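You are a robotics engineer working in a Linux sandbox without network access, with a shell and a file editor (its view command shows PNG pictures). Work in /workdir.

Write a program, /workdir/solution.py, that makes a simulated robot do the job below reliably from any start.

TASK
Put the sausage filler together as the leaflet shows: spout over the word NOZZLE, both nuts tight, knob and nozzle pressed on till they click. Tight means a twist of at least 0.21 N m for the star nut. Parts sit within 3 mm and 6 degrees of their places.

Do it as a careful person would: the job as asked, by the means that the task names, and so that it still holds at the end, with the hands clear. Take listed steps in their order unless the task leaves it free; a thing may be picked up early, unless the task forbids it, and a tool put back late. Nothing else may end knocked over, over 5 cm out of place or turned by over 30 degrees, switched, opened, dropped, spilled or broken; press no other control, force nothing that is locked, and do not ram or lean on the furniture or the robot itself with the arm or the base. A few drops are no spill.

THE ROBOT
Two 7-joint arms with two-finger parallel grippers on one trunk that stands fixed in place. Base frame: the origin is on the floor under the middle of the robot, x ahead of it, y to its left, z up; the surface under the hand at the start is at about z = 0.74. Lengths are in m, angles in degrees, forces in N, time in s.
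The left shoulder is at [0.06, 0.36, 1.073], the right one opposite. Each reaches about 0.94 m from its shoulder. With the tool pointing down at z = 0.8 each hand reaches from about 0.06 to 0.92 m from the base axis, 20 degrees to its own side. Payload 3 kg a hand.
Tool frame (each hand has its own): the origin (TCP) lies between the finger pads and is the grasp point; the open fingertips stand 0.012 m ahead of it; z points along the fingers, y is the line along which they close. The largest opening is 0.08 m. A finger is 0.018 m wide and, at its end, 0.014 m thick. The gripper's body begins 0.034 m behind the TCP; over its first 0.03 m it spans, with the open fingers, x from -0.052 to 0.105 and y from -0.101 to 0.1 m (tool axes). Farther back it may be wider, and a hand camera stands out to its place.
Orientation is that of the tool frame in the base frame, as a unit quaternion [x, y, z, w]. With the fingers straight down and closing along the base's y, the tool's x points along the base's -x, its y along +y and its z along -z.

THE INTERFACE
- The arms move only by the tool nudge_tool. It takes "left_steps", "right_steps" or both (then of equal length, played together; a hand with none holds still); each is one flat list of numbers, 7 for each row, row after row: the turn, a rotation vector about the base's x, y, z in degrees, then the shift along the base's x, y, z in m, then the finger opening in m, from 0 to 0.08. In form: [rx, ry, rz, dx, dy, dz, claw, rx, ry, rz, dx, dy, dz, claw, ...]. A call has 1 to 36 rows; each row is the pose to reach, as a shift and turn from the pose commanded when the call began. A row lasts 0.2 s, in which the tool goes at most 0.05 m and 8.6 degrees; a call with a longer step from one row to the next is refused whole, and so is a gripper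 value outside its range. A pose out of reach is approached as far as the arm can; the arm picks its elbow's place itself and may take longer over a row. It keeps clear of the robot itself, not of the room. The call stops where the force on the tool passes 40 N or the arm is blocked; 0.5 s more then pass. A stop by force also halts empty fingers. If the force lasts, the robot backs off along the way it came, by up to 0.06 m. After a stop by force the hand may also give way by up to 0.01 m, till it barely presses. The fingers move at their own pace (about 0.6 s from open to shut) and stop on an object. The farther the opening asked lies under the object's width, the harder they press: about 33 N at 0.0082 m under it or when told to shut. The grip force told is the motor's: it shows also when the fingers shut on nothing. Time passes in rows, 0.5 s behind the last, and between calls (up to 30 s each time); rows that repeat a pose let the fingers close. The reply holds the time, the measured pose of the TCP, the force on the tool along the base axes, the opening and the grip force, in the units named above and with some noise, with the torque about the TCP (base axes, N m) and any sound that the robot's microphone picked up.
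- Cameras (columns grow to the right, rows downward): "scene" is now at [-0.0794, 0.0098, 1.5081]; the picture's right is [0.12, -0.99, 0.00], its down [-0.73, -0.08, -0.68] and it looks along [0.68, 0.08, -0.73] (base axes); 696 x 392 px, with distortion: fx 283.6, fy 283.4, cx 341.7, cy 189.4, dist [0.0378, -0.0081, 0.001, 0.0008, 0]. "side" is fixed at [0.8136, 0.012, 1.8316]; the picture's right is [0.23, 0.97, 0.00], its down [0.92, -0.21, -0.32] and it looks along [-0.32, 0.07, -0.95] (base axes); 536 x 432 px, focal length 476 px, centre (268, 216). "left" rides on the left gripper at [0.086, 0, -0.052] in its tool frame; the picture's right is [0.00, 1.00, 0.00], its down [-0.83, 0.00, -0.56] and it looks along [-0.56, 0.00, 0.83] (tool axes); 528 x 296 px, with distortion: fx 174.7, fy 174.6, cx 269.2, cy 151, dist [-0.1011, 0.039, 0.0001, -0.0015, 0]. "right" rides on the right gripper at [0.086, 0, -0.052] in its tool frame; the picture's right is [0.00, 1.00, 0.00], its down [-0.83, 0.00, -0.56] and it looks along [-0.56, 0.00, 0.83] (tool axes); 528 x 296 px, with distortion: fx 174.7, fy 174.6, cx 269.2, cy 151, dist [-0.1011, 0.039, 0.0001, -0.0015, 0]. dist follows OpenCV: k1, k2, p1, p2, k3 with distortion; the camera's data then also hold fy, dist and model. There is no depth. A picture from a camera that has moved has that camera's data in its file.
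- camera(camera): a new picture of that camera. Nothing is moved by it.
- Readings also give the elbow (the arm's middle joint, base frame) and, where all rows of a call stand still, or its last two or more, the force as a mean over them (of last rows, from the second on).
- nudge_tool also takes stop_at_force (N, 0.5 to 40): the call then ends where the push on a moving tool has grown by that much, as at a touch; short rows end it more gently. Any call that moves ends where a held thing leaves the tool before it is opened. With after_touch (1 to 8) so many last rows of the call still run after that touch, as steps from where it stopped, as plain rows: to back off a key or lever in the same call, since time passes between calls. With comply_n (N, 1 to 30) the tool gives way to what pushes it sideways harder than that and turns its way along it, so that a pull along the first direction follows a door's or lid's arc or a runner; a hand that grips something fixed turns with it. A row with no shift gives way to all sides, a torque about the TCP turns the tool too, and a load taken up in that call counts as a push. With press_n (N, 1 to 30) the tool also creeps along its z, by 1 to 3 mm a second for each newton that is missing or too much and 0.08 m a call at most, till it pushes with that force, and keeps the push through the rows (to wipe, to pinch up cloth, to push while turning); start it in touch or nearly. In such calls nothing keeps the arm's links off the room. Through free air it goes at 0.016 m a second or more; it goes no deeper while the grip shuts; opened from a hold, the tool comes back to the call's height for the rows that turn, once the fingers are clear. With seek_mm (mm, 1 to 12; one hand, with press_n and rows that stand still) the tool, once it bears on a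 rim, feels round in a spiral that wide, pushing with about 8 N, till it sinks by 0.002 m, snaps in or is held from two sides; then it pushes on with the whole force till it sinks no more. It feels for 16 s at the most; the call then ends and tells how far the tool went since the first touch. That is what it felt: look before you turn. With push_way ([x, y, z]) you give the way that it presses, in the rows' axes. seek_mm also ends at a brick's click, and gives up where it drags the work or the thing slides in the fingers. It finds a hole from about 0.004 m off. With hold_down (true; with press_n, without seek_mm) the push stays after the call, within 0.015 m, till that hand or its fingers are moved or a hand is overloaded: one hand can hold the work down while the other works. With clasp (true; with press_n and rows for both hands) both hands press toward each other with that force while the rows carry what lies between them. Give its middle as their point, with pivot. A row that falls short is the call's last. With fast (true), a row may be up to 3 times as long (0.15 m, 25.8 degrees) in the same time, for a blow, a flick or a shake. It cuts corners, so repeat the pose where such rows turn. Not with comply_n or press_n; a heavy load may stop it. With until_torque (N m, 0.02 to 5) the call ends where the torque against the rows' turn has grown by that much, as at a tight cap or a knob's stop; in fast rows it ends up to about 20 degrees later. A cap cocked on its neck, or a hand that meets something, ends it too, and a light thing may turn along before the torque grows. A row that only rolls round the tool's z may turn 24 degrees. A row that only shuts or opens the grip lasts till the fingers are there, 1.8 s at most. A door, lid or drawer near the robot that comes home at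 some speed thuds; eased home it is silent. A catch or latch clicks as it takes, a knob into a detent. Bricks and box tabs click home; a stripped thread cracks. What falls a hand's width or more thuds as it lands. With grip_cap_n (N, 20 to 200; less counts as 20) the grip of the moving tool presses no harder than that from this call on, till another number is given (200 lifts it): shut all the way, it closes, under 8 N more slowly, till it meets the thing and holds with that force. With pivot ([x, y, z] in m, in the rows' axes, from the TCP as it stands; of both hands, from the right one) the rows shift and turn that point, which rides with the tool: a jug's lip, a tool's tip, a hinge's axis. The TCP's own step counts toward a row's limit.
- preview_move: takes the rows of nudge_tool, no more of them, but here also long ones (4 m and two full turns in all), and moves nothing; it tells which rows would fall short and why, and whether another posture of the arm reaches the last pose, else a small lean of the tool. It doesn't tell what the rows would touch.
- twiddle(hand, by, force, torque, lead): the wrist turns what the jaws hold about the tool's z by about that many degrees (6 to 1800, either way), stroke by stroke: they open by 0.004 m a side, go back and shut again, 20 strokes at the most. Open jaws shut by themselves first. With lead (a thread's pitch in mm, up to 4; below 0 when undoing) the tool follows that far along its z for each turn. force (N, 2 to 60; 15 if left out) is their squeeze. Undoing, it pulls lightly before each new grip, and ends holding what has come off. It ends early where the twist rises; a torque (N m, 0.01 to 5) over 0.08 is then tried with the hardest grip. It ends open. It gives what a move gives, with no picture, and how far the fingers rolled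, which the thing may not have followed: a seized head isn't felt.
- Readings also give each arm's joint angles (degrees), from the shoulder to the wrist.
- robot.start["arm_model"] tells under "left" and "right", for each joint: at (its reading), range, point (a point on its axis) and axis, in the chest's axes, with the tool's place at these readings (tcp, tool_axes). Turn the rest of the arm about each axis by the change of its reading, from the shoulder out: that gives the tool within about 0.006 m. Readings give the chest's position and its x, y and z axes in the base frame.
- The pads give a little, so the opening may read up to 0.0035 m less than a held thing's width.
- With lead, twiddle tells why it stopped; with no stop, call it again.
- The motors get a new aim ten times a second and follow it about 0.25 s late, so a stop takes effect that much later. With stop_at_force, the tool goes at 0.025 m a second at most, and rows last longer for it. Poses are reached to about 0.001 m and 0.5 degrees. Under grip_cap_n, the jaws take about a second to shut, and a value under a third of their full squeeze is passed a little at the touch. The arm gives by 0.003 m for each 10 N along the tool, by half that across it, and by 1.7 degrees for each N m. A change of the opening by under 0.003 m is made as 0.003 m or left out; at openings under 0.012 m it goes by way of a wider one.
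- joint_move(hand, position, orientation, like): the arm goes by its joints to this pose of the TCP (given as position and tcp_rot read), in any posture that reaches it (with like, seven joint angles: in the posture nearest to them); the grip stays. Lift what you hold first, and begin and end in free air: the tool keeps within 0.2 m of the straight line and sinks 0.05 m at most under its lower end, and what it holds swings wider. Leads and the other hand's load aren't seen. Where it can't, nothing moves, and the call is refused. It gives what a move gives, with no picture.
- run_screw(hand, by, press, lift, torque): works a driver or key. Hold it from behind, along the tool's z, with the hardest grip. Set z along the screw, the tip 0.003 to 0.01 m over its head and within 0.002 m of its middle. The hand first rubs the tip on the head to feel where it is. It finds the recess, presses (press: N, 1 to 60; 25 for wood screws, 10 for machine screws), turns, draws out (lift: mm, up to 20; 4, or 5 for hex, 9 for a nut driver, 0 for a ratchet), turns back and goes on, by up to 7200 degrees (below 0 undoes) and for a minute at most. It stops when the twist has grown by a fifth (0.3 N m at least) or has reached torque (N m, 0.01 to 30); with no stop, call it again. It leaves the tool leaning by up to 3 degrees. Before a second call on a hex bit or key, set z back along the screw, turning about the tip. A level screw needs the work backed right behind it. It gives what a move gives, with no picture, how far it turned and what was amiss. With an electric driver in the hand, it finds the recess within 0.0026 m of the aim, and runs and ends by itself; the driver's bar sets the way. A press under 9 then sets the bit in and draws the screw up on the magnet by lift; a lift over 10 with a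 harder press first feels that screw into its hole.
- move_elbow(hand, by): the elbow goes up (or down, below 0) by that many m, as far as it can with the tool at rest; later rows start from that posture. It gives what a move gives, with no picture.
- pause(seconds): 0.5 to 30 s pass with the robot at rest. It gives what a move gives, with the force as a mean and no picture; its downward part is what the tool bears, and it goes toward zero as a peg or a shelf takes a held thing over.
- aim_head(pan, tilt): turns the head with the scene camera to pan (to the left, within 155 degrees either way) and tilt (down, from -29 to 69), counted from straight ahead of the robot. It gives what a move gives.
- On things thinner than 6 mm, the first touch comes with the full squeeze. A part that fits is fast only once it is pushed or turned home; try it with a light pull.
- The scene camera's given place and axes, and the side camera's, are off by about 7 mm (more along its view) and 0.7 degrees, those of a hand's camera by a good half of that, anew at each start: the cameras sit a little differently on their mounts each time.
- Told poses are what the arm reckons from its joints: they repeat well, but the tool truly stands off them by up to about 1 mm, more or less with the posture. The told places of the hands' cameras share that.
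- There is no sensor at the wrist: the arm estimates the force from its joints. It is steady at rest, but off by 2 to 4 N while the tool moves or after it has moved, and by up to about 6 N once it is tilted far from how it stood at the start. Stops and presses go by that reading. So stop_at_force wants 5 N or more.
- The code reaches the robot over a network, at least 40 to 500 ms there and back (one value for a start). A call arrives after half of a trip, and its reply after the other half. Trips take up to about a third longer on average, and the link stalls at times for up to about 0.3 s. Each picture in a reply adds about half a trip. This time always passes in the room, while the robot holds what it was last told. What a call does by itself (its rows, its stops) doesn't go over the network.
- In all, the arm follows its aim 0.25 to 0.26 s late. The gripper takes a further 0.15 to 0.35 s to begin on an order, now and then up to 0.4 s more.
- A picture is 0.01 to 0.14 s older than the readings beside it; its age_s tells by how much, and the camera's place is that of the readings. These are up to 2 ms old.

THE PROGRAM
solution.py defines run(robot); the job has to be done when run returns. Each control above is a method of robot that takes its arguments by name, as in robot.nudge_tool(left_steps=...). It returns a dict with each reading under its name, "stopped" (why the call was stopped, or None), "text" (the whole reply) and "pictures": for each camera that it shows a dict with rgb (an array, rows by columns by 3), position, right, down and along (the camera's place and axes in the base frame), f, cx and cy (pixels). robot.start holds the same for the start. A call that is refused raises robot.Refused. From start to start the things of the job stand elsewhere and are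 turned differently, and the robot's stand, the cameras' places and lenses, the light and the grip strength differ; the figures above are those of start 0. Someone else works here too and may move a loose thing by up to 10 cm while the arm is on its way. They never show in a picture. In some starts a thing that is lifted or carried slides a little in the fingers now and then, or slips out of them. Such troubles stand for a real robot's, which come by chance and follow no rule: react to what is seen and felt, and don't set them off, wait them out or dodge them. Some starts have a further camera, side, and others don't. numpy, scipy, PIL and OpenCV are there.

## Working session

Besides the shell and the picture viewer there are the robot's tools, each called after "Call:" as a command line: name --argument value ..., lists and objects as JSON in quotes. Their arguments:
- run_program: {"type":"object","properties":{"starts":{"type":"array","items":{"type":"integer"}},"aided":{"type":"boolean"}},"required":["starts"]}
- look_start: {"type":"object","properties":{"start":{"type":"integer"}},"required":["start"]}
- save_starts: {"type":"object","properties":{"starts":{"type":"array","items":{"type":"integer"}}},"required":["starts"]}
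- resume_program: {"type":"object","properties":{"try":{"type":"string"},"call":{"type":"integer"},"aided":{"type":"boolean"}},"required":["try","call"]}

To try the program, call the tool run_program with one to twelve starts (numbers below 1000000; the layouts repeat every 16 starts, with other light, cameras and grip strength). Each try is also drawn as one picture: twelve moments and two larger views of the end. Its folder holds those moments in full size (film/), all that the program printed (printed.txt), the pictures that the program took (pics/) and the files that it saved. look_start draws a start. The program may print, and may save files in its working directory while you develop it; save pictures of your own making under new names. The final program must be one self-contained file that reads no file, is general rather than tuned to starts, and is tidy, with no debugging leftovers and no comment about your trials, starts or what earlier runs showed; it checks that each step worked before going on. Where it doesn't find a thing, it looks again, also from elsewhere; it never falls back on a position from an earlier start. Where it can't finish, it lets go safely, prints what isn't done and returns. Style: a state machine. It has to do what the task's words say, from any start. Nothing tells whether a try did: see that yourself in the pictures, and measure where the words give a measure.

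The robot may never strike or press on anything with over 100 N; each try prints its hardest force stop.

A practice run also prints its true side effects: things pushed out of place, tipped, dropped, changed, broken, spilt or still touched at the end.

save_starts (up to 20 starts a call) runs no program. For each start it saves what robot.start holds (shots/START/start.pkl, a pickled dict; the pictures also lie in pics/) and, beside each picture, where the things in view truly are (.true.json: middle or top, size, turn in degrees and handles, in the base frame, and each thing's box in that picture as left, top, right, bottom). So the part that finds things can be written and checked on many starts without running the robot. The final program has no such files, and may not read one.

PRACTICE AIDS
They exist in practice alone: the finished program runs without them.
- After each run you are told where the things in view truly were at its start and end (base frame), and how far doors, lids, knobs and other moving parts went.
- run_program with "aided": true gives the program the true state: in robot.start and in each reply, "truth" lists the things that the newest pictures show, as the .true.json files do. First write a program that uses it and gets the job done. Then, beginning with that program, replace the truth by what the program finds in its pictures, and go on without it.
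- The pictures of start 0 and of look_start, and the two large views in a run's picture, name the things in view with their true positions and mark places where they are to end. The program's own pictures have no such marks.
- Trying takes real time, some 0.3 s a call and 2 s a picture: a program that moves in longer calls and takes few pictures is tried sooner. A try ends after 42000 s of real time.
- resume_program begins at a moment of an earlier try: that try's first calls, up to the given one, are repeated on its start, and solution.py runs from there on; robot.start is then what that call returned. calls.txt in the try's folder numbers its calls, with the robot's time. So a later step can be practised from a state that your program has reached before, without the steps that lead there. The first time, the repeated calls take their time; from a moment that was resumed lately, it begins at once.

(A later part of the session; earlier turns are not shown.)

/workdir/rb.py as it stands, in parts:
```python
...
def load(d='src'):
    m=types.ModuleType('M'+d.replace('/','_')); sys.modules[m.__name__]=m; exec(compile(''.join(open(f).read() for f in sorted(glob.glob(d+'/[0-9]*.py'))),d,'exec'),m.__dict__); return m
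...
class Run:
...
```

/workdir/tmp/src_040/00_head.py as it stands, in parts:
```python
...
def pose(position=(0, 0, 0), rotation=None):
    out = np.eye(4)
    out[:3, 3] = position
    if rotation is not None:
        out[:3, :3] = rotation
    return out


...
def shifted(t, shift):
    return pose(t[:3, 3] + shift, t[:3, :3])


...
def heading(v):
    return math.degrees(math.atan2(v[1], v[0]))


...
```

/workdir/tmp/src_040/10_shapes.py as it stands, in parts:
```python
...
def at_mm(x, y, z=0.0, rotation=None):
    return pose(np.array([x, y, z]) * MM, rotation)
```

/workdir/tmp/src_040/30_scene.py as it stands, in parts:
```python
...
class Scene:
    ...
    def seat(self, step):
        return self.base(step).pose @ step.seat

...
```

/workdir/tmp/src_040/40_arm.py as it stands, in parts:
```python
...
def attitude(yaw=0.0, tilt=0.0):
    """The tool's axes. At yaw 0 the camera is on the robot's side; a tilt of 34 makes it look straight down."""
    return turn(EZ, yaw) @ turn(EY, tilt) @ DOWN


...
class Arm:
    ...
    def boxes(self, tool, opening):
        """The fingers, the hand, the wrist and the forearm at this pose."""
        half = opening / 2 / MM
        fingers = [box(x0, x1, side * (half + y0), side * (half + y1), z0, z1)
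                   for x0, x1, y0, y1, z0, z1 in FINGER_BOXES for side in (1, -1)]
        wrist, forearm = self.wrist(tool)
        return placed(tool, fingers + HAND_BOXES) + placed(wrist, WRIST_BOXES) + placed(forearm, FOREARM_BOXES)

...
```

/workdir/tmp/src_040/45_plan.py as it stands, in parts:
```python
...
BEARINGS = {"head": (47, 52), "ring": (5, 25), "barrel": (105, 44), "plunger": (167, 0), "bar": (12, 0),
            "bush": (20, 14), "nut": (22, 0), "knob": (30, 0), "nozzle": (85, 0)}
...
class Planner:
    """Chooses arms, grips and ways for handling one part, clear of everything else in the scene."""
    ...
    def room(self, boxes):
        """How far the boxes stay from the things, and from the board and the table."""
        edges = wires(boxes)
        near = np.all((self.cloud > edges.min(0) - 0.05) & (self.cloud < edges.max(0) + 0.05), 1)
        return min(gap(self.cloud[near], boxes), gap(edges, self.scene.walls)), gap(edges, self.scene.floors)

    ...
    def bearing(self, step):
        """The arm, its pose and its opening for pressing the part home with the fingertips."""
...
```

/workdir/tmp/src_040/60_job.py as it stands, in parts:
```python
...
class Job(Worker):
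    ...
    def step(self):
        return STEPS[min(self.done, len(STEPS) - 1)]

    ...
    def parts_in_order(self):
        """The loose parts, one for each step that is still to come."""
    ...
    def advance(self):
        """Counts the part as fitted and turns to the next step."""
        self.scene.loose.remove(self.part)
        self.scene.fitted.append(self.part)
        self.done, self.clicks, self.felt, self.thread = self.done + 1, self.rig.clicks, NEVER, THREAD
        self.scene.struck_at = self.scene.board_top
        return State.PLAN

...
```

```bash
cd /workdir; export OMP_NUM_THREADS=1; grep -n "HAND_BOXES\s*=\|FINGER_BOXES\s*=\|WRIST_BOXES\s*=\|FINGERTIP\s*=" -A3 src/*.py | head -40
cat > t67.py <<'E'
import rb,numpy as np,sys,itertools,pickle
M=rb.load('src'); np.set_printoptions(precision=1,suppress=True)
r=rb.Run('040_start92',M); j=r.j; sc=j.scene
print('stand',sc.stand.pose[:3,3],M.heading(sc.stand.pose[:3,0]))
for n in range(0,10):
    part=j.part=j.parts_in_order()[0]; step=j.step; seat=sc.seat(step)
    out=[]
    for h in (0,3,step.mouth*1e3*.5,min(step.mouth*1e3,12)):
        part.pose=M.shifted(seat,seat[:3,2]*h*1e-3)
        b=M.Planner(sc,j.arms,part).bearing(step)
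        out.append((round(h),None if b is None else (b[0].side,round(M.Planner(sc,j.arms,part).room(b[0].boxes(b[1],b[2]))[0]*1e3,1))))
    print(step.name,out)
    if step.kind in('ring','head','barrel'):
        part.pose=M.shifted(seat,seat[:3,2]*(.011 if step.kind=='ring' else .003)); P=M.Planner(sc,j.arms,part); H,O=M.BEARINGS[step.kind]
        for lean in (0,5,10,15):
          for aside,op in ((0,O),)+(((7,11),(13,0)) if step.kind=='ring' else ()):
            res=[]
            for yaw in range(0,360,5):
              for sl in ((1,-1) if lean else (1,)):
                t=part.pose@M.at_mm(0,0,H,M.attitude(yaw,sl*lean))@M.at_mm(0,aside,0)@M.pose(-M.EZ*M.FINGERTIP)
                res.append((round(P.room(j.arms[0].boxes(t,op*1e-3))[0]*1e3,1),yaw,sl*lean))
            print('   ',lean,aside,[(float(a),b,c) for a,b,c in sorted(res,reverse=True)[:5]])
    part.pose=seat; j.advance()
E
time python3 t67.py
```

```text
src/30_scene.py:39:FINGERTIP = 12 * MM
src/30_scene.py:40:FINGER_BOXES = [(-9, 9, 0, 15, -5, 12), (-10, 10, 0, 22, -14, -5), (-11, 11, 0, 27, -42, -14)]
src/30_scene.py:41:HAND_BOXES = [box(-17, 17, -102, 102, -46, -34.5), box(-26, 26, -102, 102, -92, -44),
src/30_scene.py-42-              box(-32, 32, -102, 102, -105, -88), box(-52, 0, -16, 16, -92, -45), box(74, 107, -14, 14, -92, -49),
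src/30_scene.py-43-              box(0, 100, -14, 14, -110, -72), box(-45, 45, -90, 90, -150, -100)]
src/30_scene.py:44:WRIST_BOXES = [drum(46, -295, -100), box(0, 88, -45, 45, -262, -158)]
src/30_scene.py-45-FOREARM_BOXES = [drum(53, -50, 95, at_mm(0, 0, 0, turn(EX, -90))), drum(42, 95, 130, at_mm(0, 0, 0, turn(EX, -90))),
src/30_scene.py-46-                 box(-42, 42, 40, 122, 0, 180), drum(58, 180, 330)]
src/30_scene.py-47-# Nearer than this there is no table, only the robot itself.
stand [0.5 0.1 0.8] -0.08204796189361935
outlet head [(0, None), (3, None), (2, None), (4, None)]
    0 0 [(1.0, 295, 0), (1.0, 245, 0), (1.0, 115, 0), (1.0, 65, 0), (-0.2, 290, 0)]
    5 0 [(-6.1, 255, -5), (-6.1, 75, 5), (-6.4, 255, 5), (-6.4, 75, -5), (-6.6, 285, 5)]
    10 0 [(-14.3, 325, 10), (-14.3, 325, -10), (-14.3, 215, 10), (-14.3, 215, -10), (-14.3, 145, 10)]
    15 0 [(-11.7, 180, -15), (-11.7, 0, 15), (-11.8, 180, 15), (-11.8, 0, -15), (-15.4, 355, 15)]
sealing ring [(0, None), (3, None), (7, None), (12, None)]
    0 0 [(1.0, 295, 0), (1.0, 245, 0), (1.0, 115, 0), (1.0, 65, 0), (-0.2, 290, 0)]
    0 7 [(-1.2, 300, 0), (-1.2, 120, 0), (-1.3, 240, 0), (-1.3, 60, 0), (-1.5, 260, 0)]
    0 13 [(-0.7, 265, 0), (-0.7, 85, 0), (-1.5, 260, 0), (-1.5, 80, 0), (-2.6, 255, 0)]
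    5 0 [(-6.2, 255, -5), (-6.2, 75, 5), (-6.4, 255, 5), (-6.4, 75, -5), (-6.6, 285, 5)]
    5 7 [(-5.3, 260, -5), (-5.4, 80, -5), (-6.1, 265, -5), (-6.1, 85, -5), (-6.2, 255, -5)]
    5 13 [(-4.8, 265, -5), (-4.8, 85, -5), (-4.9, 270, -5), (-4.9, 90, -5), (-5.3, 260, -5)]
    10 0 [(-14.8, 325, 10), (-14.8, 325, -10), (-14.8, 215, 10), (-14.8, 215, -10), (-14.8, 145, 10)]
    10 7 [(-14.8, 325, 10), (-14.8, 325, -10), (-14.8, 215, 10), (-14.8, 215, -10), (-14.8, 145, 10)]
    10 13 [(-14.8, 325, 10), (-14.8, 325, -10), (-14.8, 215, 10), (-14.8, 215, -10), (-14.8, 145, 10)]
    15 0 [(-11.6, 180, 15), (-11.6, 180, -15), (-11.6, 0, 15), (-11.6, 0, -15), (-15.3, 355, 15)]
    15 7 [(-11.6, 180, 15), (-11.6, 180, -15), (-11.6, 0, 15), (-11.6, 0, -15), (-15.3, 355, 15)]
    15 13 [(-11.6, 180, 15), (-11.6, 180, -15), (-11.6, 0, 15), (-11.6, 0, -15), (-15.3, 355, 15)]
barrel [(0, ('left', np.float64(24.0))), (3, ('left', np.float64(24.0))), (5, ('left', np.float64(24.1))), (9, ('left', np.float64(24.9)))]
    0 0 [(32.5, 300, 0), (32.4, 240, 0), (32.4, 120, 0), (32.4, 60, 0), (31.7, 295, 0)]
    5 0 [(34.7, 270, -5), (34.6, 265, -5), (34.6, 90, -5), (34.6, 85, -5), (34.5, 275, -5)]
    10 0 [(29.7, 270, -10), (29.7, 265, -10), (29.7, 90, -10), (29.6, 275, -10), (29.6, 95, -10)]
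    15 0 [(24.7, 270, -15), (24.7, 265, -15), (24.7, 90, -15), (24.7, 85, -15), (24.6, 275, -15)]
plunger [(0, ('left', np.float64(48.0))), (3, ('left', 50.0)), (52, ('left', 50.0)), (12, ('left', 50.0))]
cross bar [(0, ('left', np.float64(6.2))), (3, ('left', np.float64(7.1))), (14, ('left', np.float64(7.2))), (12, ('left', np.float64(7.2)))]
guide bush [(0, ('left', np.float64(2.2))), (3, ('left', np.float64(2.2))), (30, ('left', np.float64(2.2))), (12, ('left', np.float64(2.2)))]
right star nut [(0, ('left', np.float64(5.5))), (3, ('left', np.float64(8.5))), (8, ('left', np.float64(14.0))), (12, ('left', np.float64(17.5)))]
left star nut [(0, ('left', np.float64(5.5))), (3, ('left', np.float64(8.5))), (8, ('left', np.float64(14.0))), (12, ('left', np.float64(17.5)))]
knob [(0, ('left', np.float64(17.3))), (3, ('left', np.float64(20.3))), (7, ('left', np.float64(23.8))), (12, ('left', np.float64(29.3)))]
nozzle [(0, ('left', np.float64(45.1))), (3, ('left', np.float64(46.9))), (8, ('left', 50.0)), (12, ('left', 50.0))]
real	0m37.421s
user	0m37.129s
sys	0m0.238s
```

```bash
cd /workdir; ls runs | tail -14; ls runs/040_start97; head -5 runs/040_start97/calls.txt; cat runs/040_start97/printed.txt | tail -30; echo; cat runs/040_start93/printed.txt | tail -30; grep -n -i "stop" runs/040_start97/calls.txt | head; cat cl.py
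```

```text
039_start86
039_start87
040_start88
040_start89
040_start90
040_start91
040_start92
040_start93
040_start94
040_start95
040_start96
040_start97
040_start98
040_start99
calls.txt
film
film.png
pics
printed.txt
solution.py
1 3.6 s nudge_tool
2 5.8 s nudge_tool
3 6.9 s aim_head
4 6.9 s camera
5 9.3 s nudge_tool
The sausage filler is put together.

Setback at the barrel: the barrel slipped out of the fingers.
Setback at the barrel: the barrel slipped out of the fingers.
Setback at the guide bush: the bush slipped out of the fingers.
The sausage filler is put together.
# cl.py run a b : calls with camera places
import sys,glob,json,numpy as np
d,a,b=sys.argv[1],int(sys.argv[2]),int(sys.argv[3])
P=sorted((f for f in glob.glob(f'runs/{d}/pics/*.png') if '/000_' not in f),key=lambda f:int(f.split('/')[-1].split('_')[0]))
L=[l.split() for l in open(f'runs/{d}/calls.txt')]; C=[l[0] for l in L if l[3]=='camera']; s=''
for l in L:
    if not l[0].isdigit() or not a<=int(l[0])<=b: continue
    if l[3]=='camera':
        f=P[C.index(l[0])]; j=json.load(open(f[:-3]+'json'))
        print(l[0],l[1],s,f.split('_')[-1][0].upper(),np.round(j['position'],3),np.round(j['along'],2)); s=''
    else: s+={'preview_move':'p','nudge_tool':'n','joint_move':'J','move_elbow':'E','twiddle':'T','pause':'z'}.get(l[3],'?')
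```

```bash
cd /workdir; cat src/50_worker.py
```

```text
# ---------------------------------------------------------------- moving and looking

# The merit from which a part counts as seen, and the force (N) that counts as a touch.
SEEN = 0.16
TOUCH = 7.0
# What is looked for on the board, the plainest first.
SOUGHT = ("bar", "ring", "head", "barrel", "plunger", "nozzle", "holder", "knob", "bush", "nut", "nut")
# For the left hand, mirrored for the right: the spot looked at (from the stand), yaw, tilt, distance and opening.
SURVEY_VIEWS = [((-0.04, 0.34), 0, 20, 0.33, 0.08), ((0.02, 0.36), 45, 15, 0.33, 0.05),
                ((-0.08, 0.28), -70, 15, 0.33, 0.02), ((0.02, 0.08), -50, 20, 0.33, 0.065),
                ((-0.12, 0.08), 0, 25, 0.31, 0.035), ((0.0, 0.12), 0, 0, 0.37, 0.08)]


class Setback(Exception):
    """Something went other than planned, so that the hands have to come clear and look again."""


class OutOfReach(Setback):
    """The hand met nothing, but can't get to where it was sent."""


class Slip(Setback):
    """The hand has lost its part."""


class Load:
    """A part in a hand: its pose in the tool's frame and the opening at which it is held."""

    def __init__(self, arm, part, held):
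        self.arm, self.part, self.held, self.width = arm, part, held, arm.opening
        self.source, self.slips = arm.pose, arm.rig.slips
        self.best, self.landings = 1.0, 0
        part.held = True

    @property
    def pose(self):
        return self.arm.pose @ self.held

    @property
    def lost(self):
        return self.arm.opening < 0.4 * self.width or self.arm.rig.slips > self.slips


class Worker:
    """Moves the arms through the scene and keeps the scene up to date from what they see."""

    def __init__(self, robot):
        self.rig = Rig(robot)
        self.arms = self.rig.arms
        self.hand = self.arms[0]
        self.scene = self.load = None

    # ------------------------------------------------------------ moving

    def other(self, arm):
        return self.rig.right if arm is self.rig.left else self.rig.left

    def mind_load(self):
        """Raises Slip if the held part is gone."""
        if self.load and self.load.lost:
            part = self.load.part
            part.pose = self.load.pose
            part.held, self.load = False, None
            self.scene.drop(part)
            raise Slip(f"the {part.kind} slipped out of the fingers")

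    def go(self, arm, *targets, within=3 * MM, **options):
        """Moves through free air."""
        stopped = arm.move(*targets, **options)
        self.mind_load()
        goal = targets[-1]
        if not stopped and not arm.at(goal, within) and np.linalg.norm(arm.position - goal[:3, 3]) < 0.02:
            stopped = arm.move(goal, **options)
            self.mind_load()
        if stopped:
            if self.scene:
                self.scene.stand.sure = False
                self.scene.struck_at = np.clip(arm.position[2], self.scene.struck_at, self.scene.rods_cleared)
            raise Setback(f"the {arm.side} hand met something")
        if not arm.at(goal, 8 * MM):
            raise OutOfReach(f"the {arm.side} hand can't reach that far")

    def edge_to(self, arm, target):
        """Moves exactly to the target among things, slowly enough to stop at a touch."""
        self.go(arm, target, within=0.3 * MM, step=5 * MM, spin=3, stop_at_force=10)

    def feel(self, arm, target, force=TOUCH, step=1.5 * MM):
        """Creeps toward the target; tells whether something stopped the hand."""
        stopped = arm.move(target, step=step, spin=2, stop_at_force=force)
        self.mind_load()
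        return bool(stopped)

    def travel(self, arm, goal, claw=None, busy=()):
        """Goes to the goal over everything in the scene, with the other arm out of the way unless it is busy."""
        if not busy:
            self.park(self.other(arm))
            self.hand = arm
        self.cross(arm, goal, claw, busy)

    def cross(self, arm, goal, claw=None, busy=()):
        """Goes to the goal over everything in the scene and past the busy arms."""
        load = self.load if self.load and self.load.arm is arm else None
        arm.claw = arm.claw if claw is None else claw
        if self.scene is None:
            route = [raised(arm.pose, max(1.05 - arm.position[2], 0)), goal, goal]
        else:
            planner = Planner(self.scene, self.arms, load and load.part, busy)
            carried = [load_box(load.part, load.held)] if load else []
            if arm.twisted and min(angle(goal[:3, 2], arm.pose[:3, 2]), angle(goal[:3, 2], -EZ)) > 20:
                route = planner.route(arm, pose(arm.position + EZ * 0.03, attitude(arm.split(arm.pose)[1])), carried)
                if route:
                    self.go(arm, *route[:-1], step=0.025)
            route = planner.route(arm, goal, carried)
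        if route is None:
            raise OutOfReach(f"the {arm.side} hand has no free way")
        if self.scene and arm.jams(route[:-1]):
            self.swing_over(arm, route[-2])
        else:
            self.go(arm, *route[:-1], step=0.025 if load else 0.04)
        if route[-2][2, 3] > goal[2, 3] + 0.1 * MM:
            self.go(arm, goal, step=0.015)

    def swing_over(self, arm, goal):
        """Gets to a goal that needs another posture of the arm, changing to it high over everything."""
        def overhead(tool):
            tools = [raised(tool, max(self.scene.rods_cleared + rise - tool[2, 3], 0)) for rise in (0.2, 0.15, 0.1)]
            return next((high for high in tools if arm.slack(high) > 0.01), tools[-1])

        planner = Planner(self.scene, self.arms, self.load and self.load.part)
        for _ in range(6):
            stopped = arm.move(overhead(arm.pose), step=0.025)
            self.mind_load()
            near = np.hypot(*(planner.cloud - arm.position)[:, :2].T) < 0.3
            tallest = planner.cloud[near, 2].max(initial=self.scene.board_top + 0.05)
            if not stopped and arm.position[2] > tallest + 0.06:
                if arm.position[2] < self.scene.rods_cleared + 0.09:
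                    stopped = arm.swing(overhead(arm.pose))
                if stopped or arm.swing(overhead(goal)):
                    break
                return self.go(arm, goal, step=0.025)
            aside = arm.line(arm.pose, shifted(arm.pose, EY * arm.sign * 0.08), 0.02)
            room = min(min(planner.room(arm.boxes(tool, arm.opening))) for tool in aside)
            if stopped or room < 5 * MM or arm.play(aside, stop_at_force=15):
                break
        raise OutOfReach(f"the {arm.side} arm can't change its posture")

    def park(self, arm, busy=()):
        """Takes the arm to where it waits, out of the other's way."""
        aside = pose(PARKED * (1, arm.sign, 1), attitude())
        if not arm.at(aside, 0.02):
            try:
                self.cross(arm, aside, busy=busy)
            except OutOfReach:
                if busy or self.scene is None:
                    raise
                self.swing_over(arm, aside)
            if arm.wound or arm.joints[1] < 0:
                arm.swing(arm.pose)

    def let_go(self, way=EZ):
        """Opens the hand and draws it back along the way."""
        arm, part = self.load.arm, self.load.part
        opening, part.pose = self.load.width + PLAY * 0.7, self.load.pose
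        part.held, self.load = False, None
        arm.grip(opening)
        if self.feel(arm, shifted(arm.pose, way * 0.045), 12, 5 * MM):
            raise Setback(f"the {arm.side} hand caught on something")

    # ------------------------------------------------------------ looking over the whole place

    def glimpse_stand(self):
        """Roughly where the stand is, by the head's camera."""
        views = [View(self.rig.robot.start["pictures"][camera]) for camera in ("scene", "left", "right")]
        for arm in self.arms:
            self.park(arm)
        for pan in (0, 25, -25):
            self.rig.call("aim_head", pan=pan, tilt=48)
            views.append(View(self.rig.call("camera", camera="scene")["pictures"]["scene"]))
            score, stand = rough_stand(views, BOARD_TOP)
            if score > 0.3:
                return stand
        raise Setback("the stand is nowhere to be seen")

    def sweep(self, stand):
        """Views of the whole board, a group for each arm."""
        groups = []
        for arm in self.arms:
            groups.append([])
            self.park(self.other(arm))
            for (x, y), yaw, tilt, distance, opening in SURVEY_VIEWS:
                tool = looking_at(stand[:3, 3] + [x, y * arm.sign, 0.022], attitude(yaw * arm.sign, tilt), distance)
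                if self.scene is None:
                    self.go(arm, arm.within_reach(tool), claw=opening)
                else:
                    self.cross(arm, arm.within_reach(raised(tool, 0.03)), OPEN)
                groups[-1].append(arm.look())
        return groups

    def calibrate(self, groups):
        """Learns how the hands' cameras sit and what they make of grey; gives the stand's pose."""
        mounts = [rough_mount(views[:3]) for views in groups]
        for mount, views in zip(mounts, groups):
            for view in views:
                view.remount(mount)
        near = [view for views in groups for view in views[3:5]]
        stand = rough_stand(near, BOARD_TOP)[1]
        stand = search(SHAPES["stand"], [spun(stand, yaw) for yaw in range(-4, 5, 2)], near,
                       lattice((8 * MM, MM), (8 * MM, MM), (0, 1)))[0]
        mounts, stand = calibrate(groups, mounts, stand)
        if agreement(SHAPES["stand"], stand, near) < SURE:
            raise Setback("the stand doesn't show clearly")
        band = lattice((0.085, 0.005), (0.12, 0.005), (0, 1))
        band = apply(stand, band[np.max(np.abs(band[:, :2]) - SHAPES["stand"].high[:2], 1) > 0.01])
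        for arm, mount in zip(self.arms, mounts):
            arm.mount = mount
        self.balance(groups, band)
        return facing_the_word(near, stand)

    def balance(self, groups, points):
        """Takes the colour at these points of the board for each camera's grey."""
        for arm, views in zip(self.arms, groups):
            tones = np.vstack([view.tones(points[view.sees(points)]) for view in views])
            arm.grey = views[0].grey + np.median(tones, 0)
            for view in views:
                view.grey = arm.grey.astype(np.float32)

    def take_stock(self, groups, stand):
        """Builds the scene from the survey's views."""
        views = groups[0] + groups[1]
        board = find_board(views, stand)
        board = spun(board, 180) if board[0, 0] < 0 else board
        self.balance(groups, apply(board, lattice((0.14, 0.02), (0.4, 0.02), (0, 1))))
        scene = Scene(board, find_leaflet(groups[0][3:] + groups[1][3:], board), stand)
        mosaic = Mosaic(views, *scene.bounds)
        for kind in SOUGHT:
            place, score = find(kind, mosaic, scene, scene.others())
            thing = Thing(kind, scene.grounded(kind, place) if score > SEEN else None)
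            thing.sure = score > SURE and thing.tilt < 25
            if kind != "holder":
                scene.loose.append(thing)
            elif score > SEEN:
                scene.fixtures.append(thing)
            if f"{kind} rests" in SHAPES and thing.pose is not None and place[2, 3] > scene.board_top + 4 * MM:
                axes = place if kind == "bar" else board
                scene.fixtures.append(Thing(f"{kind} rests", pose([*place[:2, 3], scene.board_top], axes[:3, :3])))
        return scene

    # ------------------------------------------------------------ looking at one thing

    def views_of(self, points, part, count):
        """New views of these points of the part, from different sides."""
        views, points = [], points[::len(points) // 40 + 1]
        for arm, tool in Planner(self.scene, self.arms).viewpoints(points, self.scene.others(part), count):
            try:
                self.travel(arm, tool, OPEN)
            except OutOfReach:
                continue
            views.append(arm.look())
        return views

    def look_closely(self, part):
        """Looks for a loose part round where it was last seen; tells how well it showed."""
        scene, score = self.scene, 0.0
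        if part.pose is None:
            return score
        for _ in range(2):
            height = scene.board_top + 0.02 if part.fell else min(part.middle[2], part.pose[2, 3] + 0.01)
            centre, spread = np.r_[np.clip(part.middle[:2], *scene.bounds), height], 0.06 if part.fell else 0.01
            views = self.views_of(centre + lattice((spread, spread), (spread, spread), (0, 1)), part, 3 + part.fell)
            if not views:
                break
            others = scene.others(part)
            found = [settle(part.kind, part.pose, views, others)]
            if found[0][1] < SURE:
                mosaic = Mosaic(views, *np.clip([centre[:2] - 0.16, centre[:2] + 0.16], *scene.bounds))
                found.append(find(part.kind, mosaic, scene, others))
            if part.fell and max(score for _, score in found) < SURE:
                guesses = perched(part, centre, views[:3], scene)
                found += [settle(part.kind, guess, views, others) for guess in guesses]
            place, score = max(found, key=lambda candidate: candidate[1])
            if score < SEEN:
                break
            fell, part.fell = part.fell, False
            part.pose = scene.grounded(part.kind, either_way_up(part, place, views, scene))
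            part.pose = robot_side_up(part)
            if gap(apply(part.pose, part.shape.cloud), scene.walls) < 0:
                self.track_leaflet(views)
            if flat(part.middle - centre) < 0.04 and not fell:
                break
        return score

    def look_everywhere(self, part, mistaken):
        """Takes the likeliest place on the whole board for the part's, other than the mistaken ones."""
        groups = self.sweep(self.scene.stand.pose)
        views = groups[0] + groups[1]
        self.track_stand(views)
        part.fell = False
        part.pose = find(part.kind, Mosaic(views, *self.scene.bounds), self.scene,
                         self.scene.others(part) + [(part.shape, place) for place in mistaken])[0]

    def follow(self, part, views, least, wary):
        """Refines a loose part's place; tells whether the newest view still shows it there, at least so well.

        If wary, it must not show clearly better anywhere near either.
        """
        others = self.scene.others(part)
        if part.square:
            prior = leeway([3 * MM, 3 * MM, 0.02 * MM], [0.02, 0.02, 5])
        else:
            prior = leeway([3 * MM, 3 * MM, 0.7 * MM], 4)
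        place = fit(part.shape, part.pose, views, prior, others)
        other = either_way_up(part, place, views, self.scene)
        if wary and other[2, 2] * place[2, 2] < 0:
            part.pose = self.scene.grounded(part.kind, other)
            return False
        nearby = search(part.shape, [part.pose], views[-1:], lattice((0.02, 0.001), (0.02, 0.001), (0, 1)), others)[0]
        nearby = fit(part.shape, nearby, views[-1:], prior, others)
        score, rival = (agreement(part.shape, t, views[-1:], others) for t in (place, nearby))
        part.sure = score > (max(least, 0.8 * rival) if wary else 0.6 * least)
        if part.sure:
            part.pose = place
        return part.sure

    def notice_changes(self, view, part):
        """Doubts the other loose parts that this view should show clearly and doesn't."""
        for thing in self.scene.loose:
            if thing is not part and thing.sure and flat(thing.middle - part.middle) < 0.25:
                others = self.scene.others(thing)
                if view.sees(apply(thing.pose, thing.shape.cloud), others).mean() > 0.8:
                    prior = leeway([2 * MM, 2 * MM, MM], [0.1, 0.1, 3])
                    place = fit(thing.shape, thing.pose, [view], prior, others, most=120)
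                    thing.sure = merit(thing.kind, place, [view], others) > 0.6 * SEEN

    def track_stand(self, views, all_round=True):
        """Refines the place of the stand with all that is on it; tells whether the views show it there.

        Views from only one side don't tell its turn finely, so that is kept unless the stand has slid.
        """
        scene = self.scene
        filler = Assembly([(thing.shape, thing.pose) for thing in scene.fitted])
        others = scene.others(*scene.fitted)
        slid = search(filler, [spun(scene.stand.pose, yaw) for yaw in range(-9, 10, 3)], views,
                      lattice((0.022, 0.002), (0.022, 0.002), (0, 1)), others, 50)[0]
        place, slid = (fit(filler, guess, views, leeway([3 * MM, 3 * MM, 0.3 * MM], [0.02, 0.02, degrees]), others)
                       for guess, degrees in ((scene.stand.pose, 2 if all_round else 0.1), (slid, 2)))
        score, rival = (agreement(filler, t, views, others) for t in (place, slid))
        if rival > 1.1 * score:
            place, score = slid, rival
        scene.stand.sure = score > 0.3
        if scene.stand.sure:
            scene.move_stand(place)
        return scene.stand.sure

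    def track_leaflet(self, views):
        """Refines the place of the leaflet, which is so light that a part may push it back."""
        leaflet, others = self.scene.leaflet, self.scene.others(self.scene.leaflet)
        place = search(leaflet.shape, [spun(leaflet.pose, yaw) for yaw in range(-8, 9)], views,
                       lattice((0.03, 0.002), (0.016, 0.004), (0, 1)), others, 60)[0]
        place = fit(leaflet.shape, place, views, leeway([0.01, 0.01, 0.001], [0.1, 0.1, 2]), others)
        score, before = (agreement(leaflet.shape, t, views, others) for t in (place, leaflet.pose))
        if score > 1.2 * before:
            leaflet.pose = place

    def refind_stand(self):
        """Looks for the stand afresh, taking it to be turned by less than a right angle."""
        scene = self.scene
        groups = self.sweep(scene.stand.pose)
        near = groups[0][3:] + groups[1][3:]
        score, place = rough_stand(near, scene.board_top)
        if score > 0.1:
            scene.move_stand(max(place, spun(place, 180), key=lambda t: t[:3, 0] @ scene.stand.pose[:3, 0]))
        return self.track_stand(near)

    def see_load(self, view):
        """Refines how the held part sits in the hand, where it may have slid or turned between the pads."""
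        load, axes = self.load, view.tool[:3, :3]
        shape, others = load.part.shape, self.scene.others(load.part)
        expected = view.tool @ load.held
        pads = inverse(load.held)[:3, 3]

        def fitted(guess, across, degrees):
            place = fit(shape, guess, [view], leeway([across, MM, MM], degrees, axes), others, pivot=pads)
            return agreement(shape, place, [view], others), place

        # One view hardly tells how far off a small part is, so that one is taken to stay where the pads took it.
        score, place = fitted(expected, (0.15 if shape.radius < 0.03 else 2) * MM, [0.5, 1, 3])
        if score < 0.9 * load.best:
            guesses = [turned(expected, turn(axes[:, 1], tilt), view.tool[:3, 3]) for tilt in range(-30, 31, 3)]
            shifts = lattice((9 * MM, MM), (0, 1), (12 * MM, MM)) @ axes.T
            guesses = search(shape, guesses, [view], shifts, others)[:4]
            slid = max((fitted(guess, 2 * MM, [1, 3, 3]) for guess in guesses), key=lambda found: found[0])
            if slid[0] > 1.1 * score:
                score, place = slid
        load.best = max(load.best, score) if load.best < 1 else score
        load.held, load.part.pose, view.carried = inverse(view.tool) @ place, place, [(shape, place)]
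        return score
```

```bash
cd /workdir; cat build.sh; ls; ls dev* 2>/dev/null; cat sm.py | head -60
```

```text
#!/bin/bash
# build.sh [run_folder:call[:stop_step] ...] : library + logging (+ resume states) -> solution.py
cd /workdir; cat src/[0-9]*.py devlog.py > solution.py
if [ -n "$1" ]; then python3 - "$@" >> solution.py <<'P'
import pickle,sys,glob,numpy as np
def c(x):
    if isinstance(x,np.ndarray): return x.tolist()
    if isinstance(x,(list,tuple)): return [c(y) for y in x]
    if isinstance(x,dict): return {k:c(v) for k,v in x.items()}
    return x.item() if isinstance(x,np.generic) else x
out=[]
for a in sys.argv[1:]:
    a=a.split(':'); d=glob.glob(f'/workdir/runs/{a[0]}')[0]
    S=pickle.load(open(d+'/snap.pkl','rb'))[int(a[1])]
    S['time']=[float(l.split()[1]) for l in open(d+'/calls.txt') if l.split()[0]==a[1]][0]; S['stop']=int(a[2]) if a[2:] else 0
    out.append(c(S))
print('RESUME=',out)
P
fi
python3 -c "import ast;ast.parse(open('solution.py').read())"
base.py
build.sh
cal0.py
cl.py
dev.py
devlog.py
ed.py
exp
lg.sh
mont.py
pics
pm.py
pz.py
rb.py
runs
see.py
shots
sm.py
solution.py
src
start0
t1.py
t10.py
t11.py
t12.py
t13.py
t14.py
t15.py
t16.py
t17.py
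t18.py
t19.py
t2.py
t20.py
t21.py
t22.py
t23.py
t24.py
t25.py
t26.py
t27.py
t28.py
t3.py
t30.py
t31.py
t32.py
t33.py
t34.py
t35.py
t36.py
t37.py
t38.py
t39.py
t3b.py
t4.py
t40.py
t41.py
t42.py
t43.py
t44.py
t45.py
t46.py
t47.py
t48.py
t49.py
t5.py
t50.py
t51.py
t52.py
t53.py
t54.py
t55.py
t56.py
t57.py
t58.py
t59.py
t6.py
t60.py
t61.py
t62.py
t63.py
t64.py
t65.py
t66.py
t67.py
t7.py
t8.py
t9.py
tmp
up.py
dev.py
devlog.py
# sm.py RUN : one compact trace per start
import sys,glob,re
for d in sorted(glob.glob(f'/workdir/runs/{sys.argv[1]}*'),key=lambda d:int(d.split('start')[-1])):
    out=[]; 
    for l in open(d+'/log.txt'):
        m=re.match(r'== (\w+) step(\d+) ?(.*)',l)
        if m:
            s,k,r=m.groups()
            if s=='PICK': w=r.split(); out.append(f"\n  {k}:{w[0]}/{w[1][0]}"+('' if 'True' in w[2] else '/relay')+f" {w[4]}"+('' if w[5]=='lean0' else ' '+w[5]))
            elif s not in('PLAN','AIM','INSERT','CHECK','SURVEY'): out.append(s+(':'+r if s in('SEARCH','SHOVE') else ''))
            elif s=='AIM' and out[-1].startswith(('L','AIM','seek')): out.append('AIM')
        elif l.startswith('!!'): out.append('!!'+l[11:70].strip())
        elif l.startswith('  locate'): w=re.sub(r'[\[\]]',' ',l).split(); out.append(f"L({w[2]} z{w[6]}"+(' '+w[-2] if w[1]=='head' else '')+')')
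        elif l.startswith('  nut gap') and '-n' in sys.argv: w=l.split(); out.append(f'{w[2]}/{w[4]}')
        elif 'heard' in l: out.append('<'+re.search(r'heard: ([^|\n]*)',l).group(1).strip()+'>')
        elif 'seek_mm' in l: out.append('seek')
        elif 'out of reach, app' in l: out.append('oor'+l.split()[0])
        elif 'passed its limit' in l: out.append('FORCE'+l.split()[0])
        elif l.startswith('Traceback'): out.append('CRASH')
    s=' '.join(out)
    if '-v' not in sys.argv: s=s.replace('\n  ','| ')
    print(d.split('/')[-1],s)
```

```bash
cd /workdir; cat devlog.py; cat t55.py
```

```text
# ---- development logging
import pickle, traceback, time as _time, sys as _sys
np.set_printoptions(precision=4, suppress=True, linewidth=170)
T0=_time.time(); LOG=[]; LOGF=open('log.txt','w'); JOB=[None]; JF=open('joints.txt','w',buffering=1)
def note(*a):
    print(*a,file=LOGF); LOGF.flush()
def mm(v): return np.round(np.asarray(v)*1e3,1)
def show(p): return 'None' if p is None else f"{mm(p[:3,3])} ax{np.round(p[:3,2],3)} yaw{heading(p[:3,0]):.1f}"
_call=Rig.call
def _logged(self,tool,**kw):
    r=_call(self,tool,**kw)
    self.n=getattr(self,'n',0)+1
    if r.get('truth'): self.truth=r['truth']
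    side='left' if ('left_steps' in kw or kw.get('hand')=='left' or kw.get('camera')=='left') else 'right'
    if tool=='camera':
        c=kw['camera']; arm=getattr(self,c,None); j=JOB[0]
        things=[(t.kind,None if t.pose is None else t.pose.copy(),w) for w,g in (('fix',j.scene.fixtures),('fit',j.scene.fitted),('loose',j.scene.loose)) for t in g] if j and j.scene else []
        if LOG: LOG[-1].setdefault('after',things)
        LOG.append(dict(n=self.n,side=c,pic=r['pictures'][c],tool=arm and arm.pose,opening=arm and arm.opening,mount=arm and arm.mount,grey=arm and arm.grey,truth=r.get('truth'),things=things,held=j and j.load and (j.load.part.kind,j.load.held.copy())))
        note(f'#{self.n} camera {c} [{len(LOG)-1}]')
    elif tool=='preview_move':
        if 'every row' not in r['text']: note(f"#{self.n} preview {r['text'][:260]}")
    else:
        std=('time','left_','right_','chest','head pan','left joints','right joints','truth')
        extra=' | '.join(l for l in r['text'].split('\n') if not l.startswith(std+('stops so far',))).replace('; the commanded pose now lies on the row\'s line, as far along as the tool got','').replace('the force on the tool changed by as much as was asked','TOUCH')
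        o=' '.join(f'{k}={round(v,2) if isinstance(v,float) else v}' for k,v in kw.items() if not k.endswith('steps') and k not in('hand','push_way'))
        note(f"#{self.n} t{r.get('time'):.0f} {tool[:3]} {side[0]} {o or ''} p{mm(r.get(side+'_position'))} F{r.get(side+'_contact_force')} w{r.get(side+'_width')} {'Mz'+str(r.get(side+'_moment')[2])+' G'+str(r.get(side+'_finger_force')) if JOB[0].done in (6,7) else ''} {extra[:300]}")
        print(self.n,side[0],np.round(r.get(side+'_position'),3),np.round(r.get(side+'_joint angles')).astype(int),np.round(r.get(side+'_elbow'),2),file=JF)
    return r
Rig.call=_logged
NAMES={'head':'outlet head','ring':'sealing ring','barrel':'filler barrel','plunger':'plunger','bar':'cross bar','bush':'guide bush','nut':'star nut','knob':'plunger knob','nozzle':'filling nozzle','stand':'filler stand'}
def terr(j,t):
    T=[x for x in getattr(j.rig,'truth',[]) if x['name']==NAMES.get(t.kind)]
    if not T or t.pose is None: return ''
    x=min(T,key=lambda x:np.linalg.norm(np.array(x['centre'])-t.middle)); return f"err{np.round((t.middle-x['centre'])*1e3)} tilt{t.tilt:.0f}/{x['tilt']}"+(f" tyaw{x['yaw']+90}" if t.kind in('head','stand') else '')
def _wrap(cls,name,after):
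    f=getattr(cls,name)
    def g(self,*a,**k):
        r=f(self,*a,**k); after(self,r,*a); return r
    setattr(cls,name,g)
def _state(name):
    f=getattr(Job,name)
    def g(self):
        if name not in ('plan',): note(f'== {name.upper()} step{self.done} {self.part.kind if self.part else ""}'+(f' {self.choice.arm.side} direct={self.choice.direct} cost{self.choice.cost:.1f} room{self.choice.room*1e3:.0f} lean{angle((self.part.pose@self.choice.grasp.pose)[:3,2],-EZ):.0f} w{self.choice.grasp.width*1e3:.0f}' if name=='pick' else ''))
        if name=='plan':
            SNAP[self.rig.n]=snap(self)
            note(f'== PLAN step{self.done} after call {self.rig.n}'); print('wall',self.done,round(_time.time()-T0),'cpu',round(_time.process_time()),file=JF)
        try: return f(self)
        except (Setback,self.rig.robot.Refused) as e: note('!! SETBACK',e); raise
        except Exception: note(traceback.format_exc()); raise
    setattr(Job,name,g)
SNAP={}
def snap(j):
    s=j.scene; return dict(done=j.done,board=s.board,arms=[(a.mount,a.grey,a.offset,a.claw) for a in j.arms],things=[(t.kind,None if t.pose is None else t.pose.copy(),w,t.sure) for w,g in (('fix',s.fixtures),('fit',s.fitted),('loose',s.loose)) for t in g])
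for _s in State:
    if _s is not State.END: _state(_s.name.lower())
SCORES=[]
def _spy(name):
    f=globals()[name]
    def g(*a,**k):
        r=f(*a,**k); SCORES.append((name[0],r)); return r
    globals()[name]=g
_spy('merit'); _spy('agreement')
def last(c): return next((round(float(v),2) for n,v in SCORES[::-1] if n==c),None)
_wrap(Worker,'follow',lambda j,r,p,v,l,w: note('  follow',p.kind,[round(float(v),2) for n,v in SCORES[-2:]],show(p.pose),terr(j,p)))
_wrap(Worker,'look_closely',lambda j,r,p: note('  closely',p.kind,r>SEEN,round(r,2),show(p.pose),terr(j,p)))
_wrap(Worker,'see_load',lambda j,r,v: note(f'  load {r:.2f}',show(j.load.held),terr(j,j.load.part)))
_wrap(Worker,'track_stand',lambda j,r,v,*a: note('  stand',r,[round(float(v),2) for n,v in SCORES[-2:]],show(j.scene.stand.pose),terr(j,j.scene.stand)))
_wrap(Worker,'notice_changes',lambda j,r,v,p: [note('  doubt',t.kind,terr(j,t)) for t in j.scene.loose if not t.sure])
_wrap(Worker,'take_stock',lambda j,r,*a: [note('  stock',t.kind,t.sure,show(t.pose)) for t in r.fitted+r.fixtures+r.loose])
_wrap(Job,'see_seat',lambda j,r,v: note('  base',show(j.scene.base(j.step).pose)))
_wrap(Job,'way_left',lambda j,r,p: j.step.kind=='nut' and not j.load or note(f'  left {r*1e3:.1f}',mm((inverse(j.scene.seat(j.step))@p)[:2,3])))
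_wrap(Job,'check',lambda j,r: note('  check',r.name,terr(j,j.part)))
_wrap(Job,'locate',lambda j,r,s,p,v: note(f'  locate {p.kind} {r[1]:.2f} off',show(inverse(j.scene.seat(s))@r[0]),len(v)))
_wrap(Job,'see_nut',lambda j,r,a,n: note(f'  nut gap {r[0]*1e3:.1f} spin {r[1]%72:.0f}'))
RESUME=None
def run(robot):
    if RESUME:
        robot.start['pictures']={s:robot.camera(camera=s)['pictures'][s] for s in ('left','right')}
    j=JOB[0]=Job(robot); j.rig.n=0
    if RESUME:
        R=min(RESUME,key=lambda R:abs(R['time']-robot.start['time']))
        if R.get('stop'):
            _plan=j.plan
            j.plan=lambda: State.END if j.done>=R['stop'] else _plan()
        g={w:[] for w in('fix','fit','loose')}
        for k,p,w,s in R['things']: t=Thing(k,None if p is None else np.array(p)); t.sure=s; t.tumbled=not s; g[w].append(t)
        sc=Scene(np.array(R['board']),g['fix'][0].pose,g['fit'][0].pose); sc.fixtures,sc.fitted,sc.loose,sc.stand=g['fix'],g['fit'],g['loose'],g['fit'][0]
        for a,(m,gr,o,c) in zip(j.arms,R['arms']): a.mount,a.grey,a.offset,a.claw=np.array(m),np.array(gr),np.array(o),c
        j.done=R['done']
        def sv(): j.scene=sc; return State.PLAN
        j.survey=sv
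    try: j.run()
    except Exception: note(traceback.format_exc()); print(traceback.format_exc()[-600:])
    finally: pickle.dump(LOG,open('log.pkl','wb')); pickle.dump(SNAP,open('snap.pkl','wb'))
# unused names / undefined names in src
import ast,glob,re,builtins,symtable
s=''.join(open(f).read() for f in sorted(glob.glob('src/[0-9]*.py')))
t=ast.parse(s)
used={}
for n in ast.walk(t):
    if isinstance(n,ast.Name) and isinstance(n.ctx,ast.Load): used[n.id]=1
    if isinstance(n,ast.Attribute) and isinstance(n.ctx,ast.Load): used[n.attr]=1
states=set(x.lower() for x in re.findall(r'^    ([A-Z_]+) = auto',s,re.M))
for n in ast.walk(t):
    if isinstance(n,(ast.FunctionDef,ast.ClassDef)) and n.name not in used and n.name not in states and not n.name.startswith('__'): print('unused def',n.name)
    if isinstance(n,ast.Attribute) and isinstance(n.ctx,ast.Store) and n.attr not in used: print('unused attr',n.attr)
    if isinstance(n,ast.alias) and (n.asname or n.name) not in used: print('unused import',n.name)
top=symtable.symtable(s,'x','exec'); G={x.get_name() for x in top.get_symbols() if x.is_assigned() or x.is_imported() or x.is_namespace()}
for g in G:
    if g not in used and g!='run': print('unused global',g)
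def walk(tb):
    for x in tb.get_symbols():
        if x.is_global() and x.get_name() not in G and not hasattr(builtins,x.get_name()): print('undefined',tb.get_name(),x.get_name())
    for c in tb.get_children(): walk(c)
walk(top)
for f in ast.walk(t):
    if isinstance(f,ast.FunctionDef):
        L={n.id for n in ast.walk(f) if isinstance(n,ast.Name) and isinstance(n.ctx,ast.Load)}
        S={n.id for n in ast.walk(f) if isinstance(n,ast.Name) and isinstance(n.ctx,ast.Store)}|{a.arg for a in f.args.args}
        u=S-L-{'_','self'}
        if u: print('unused local',f.name,u)
```

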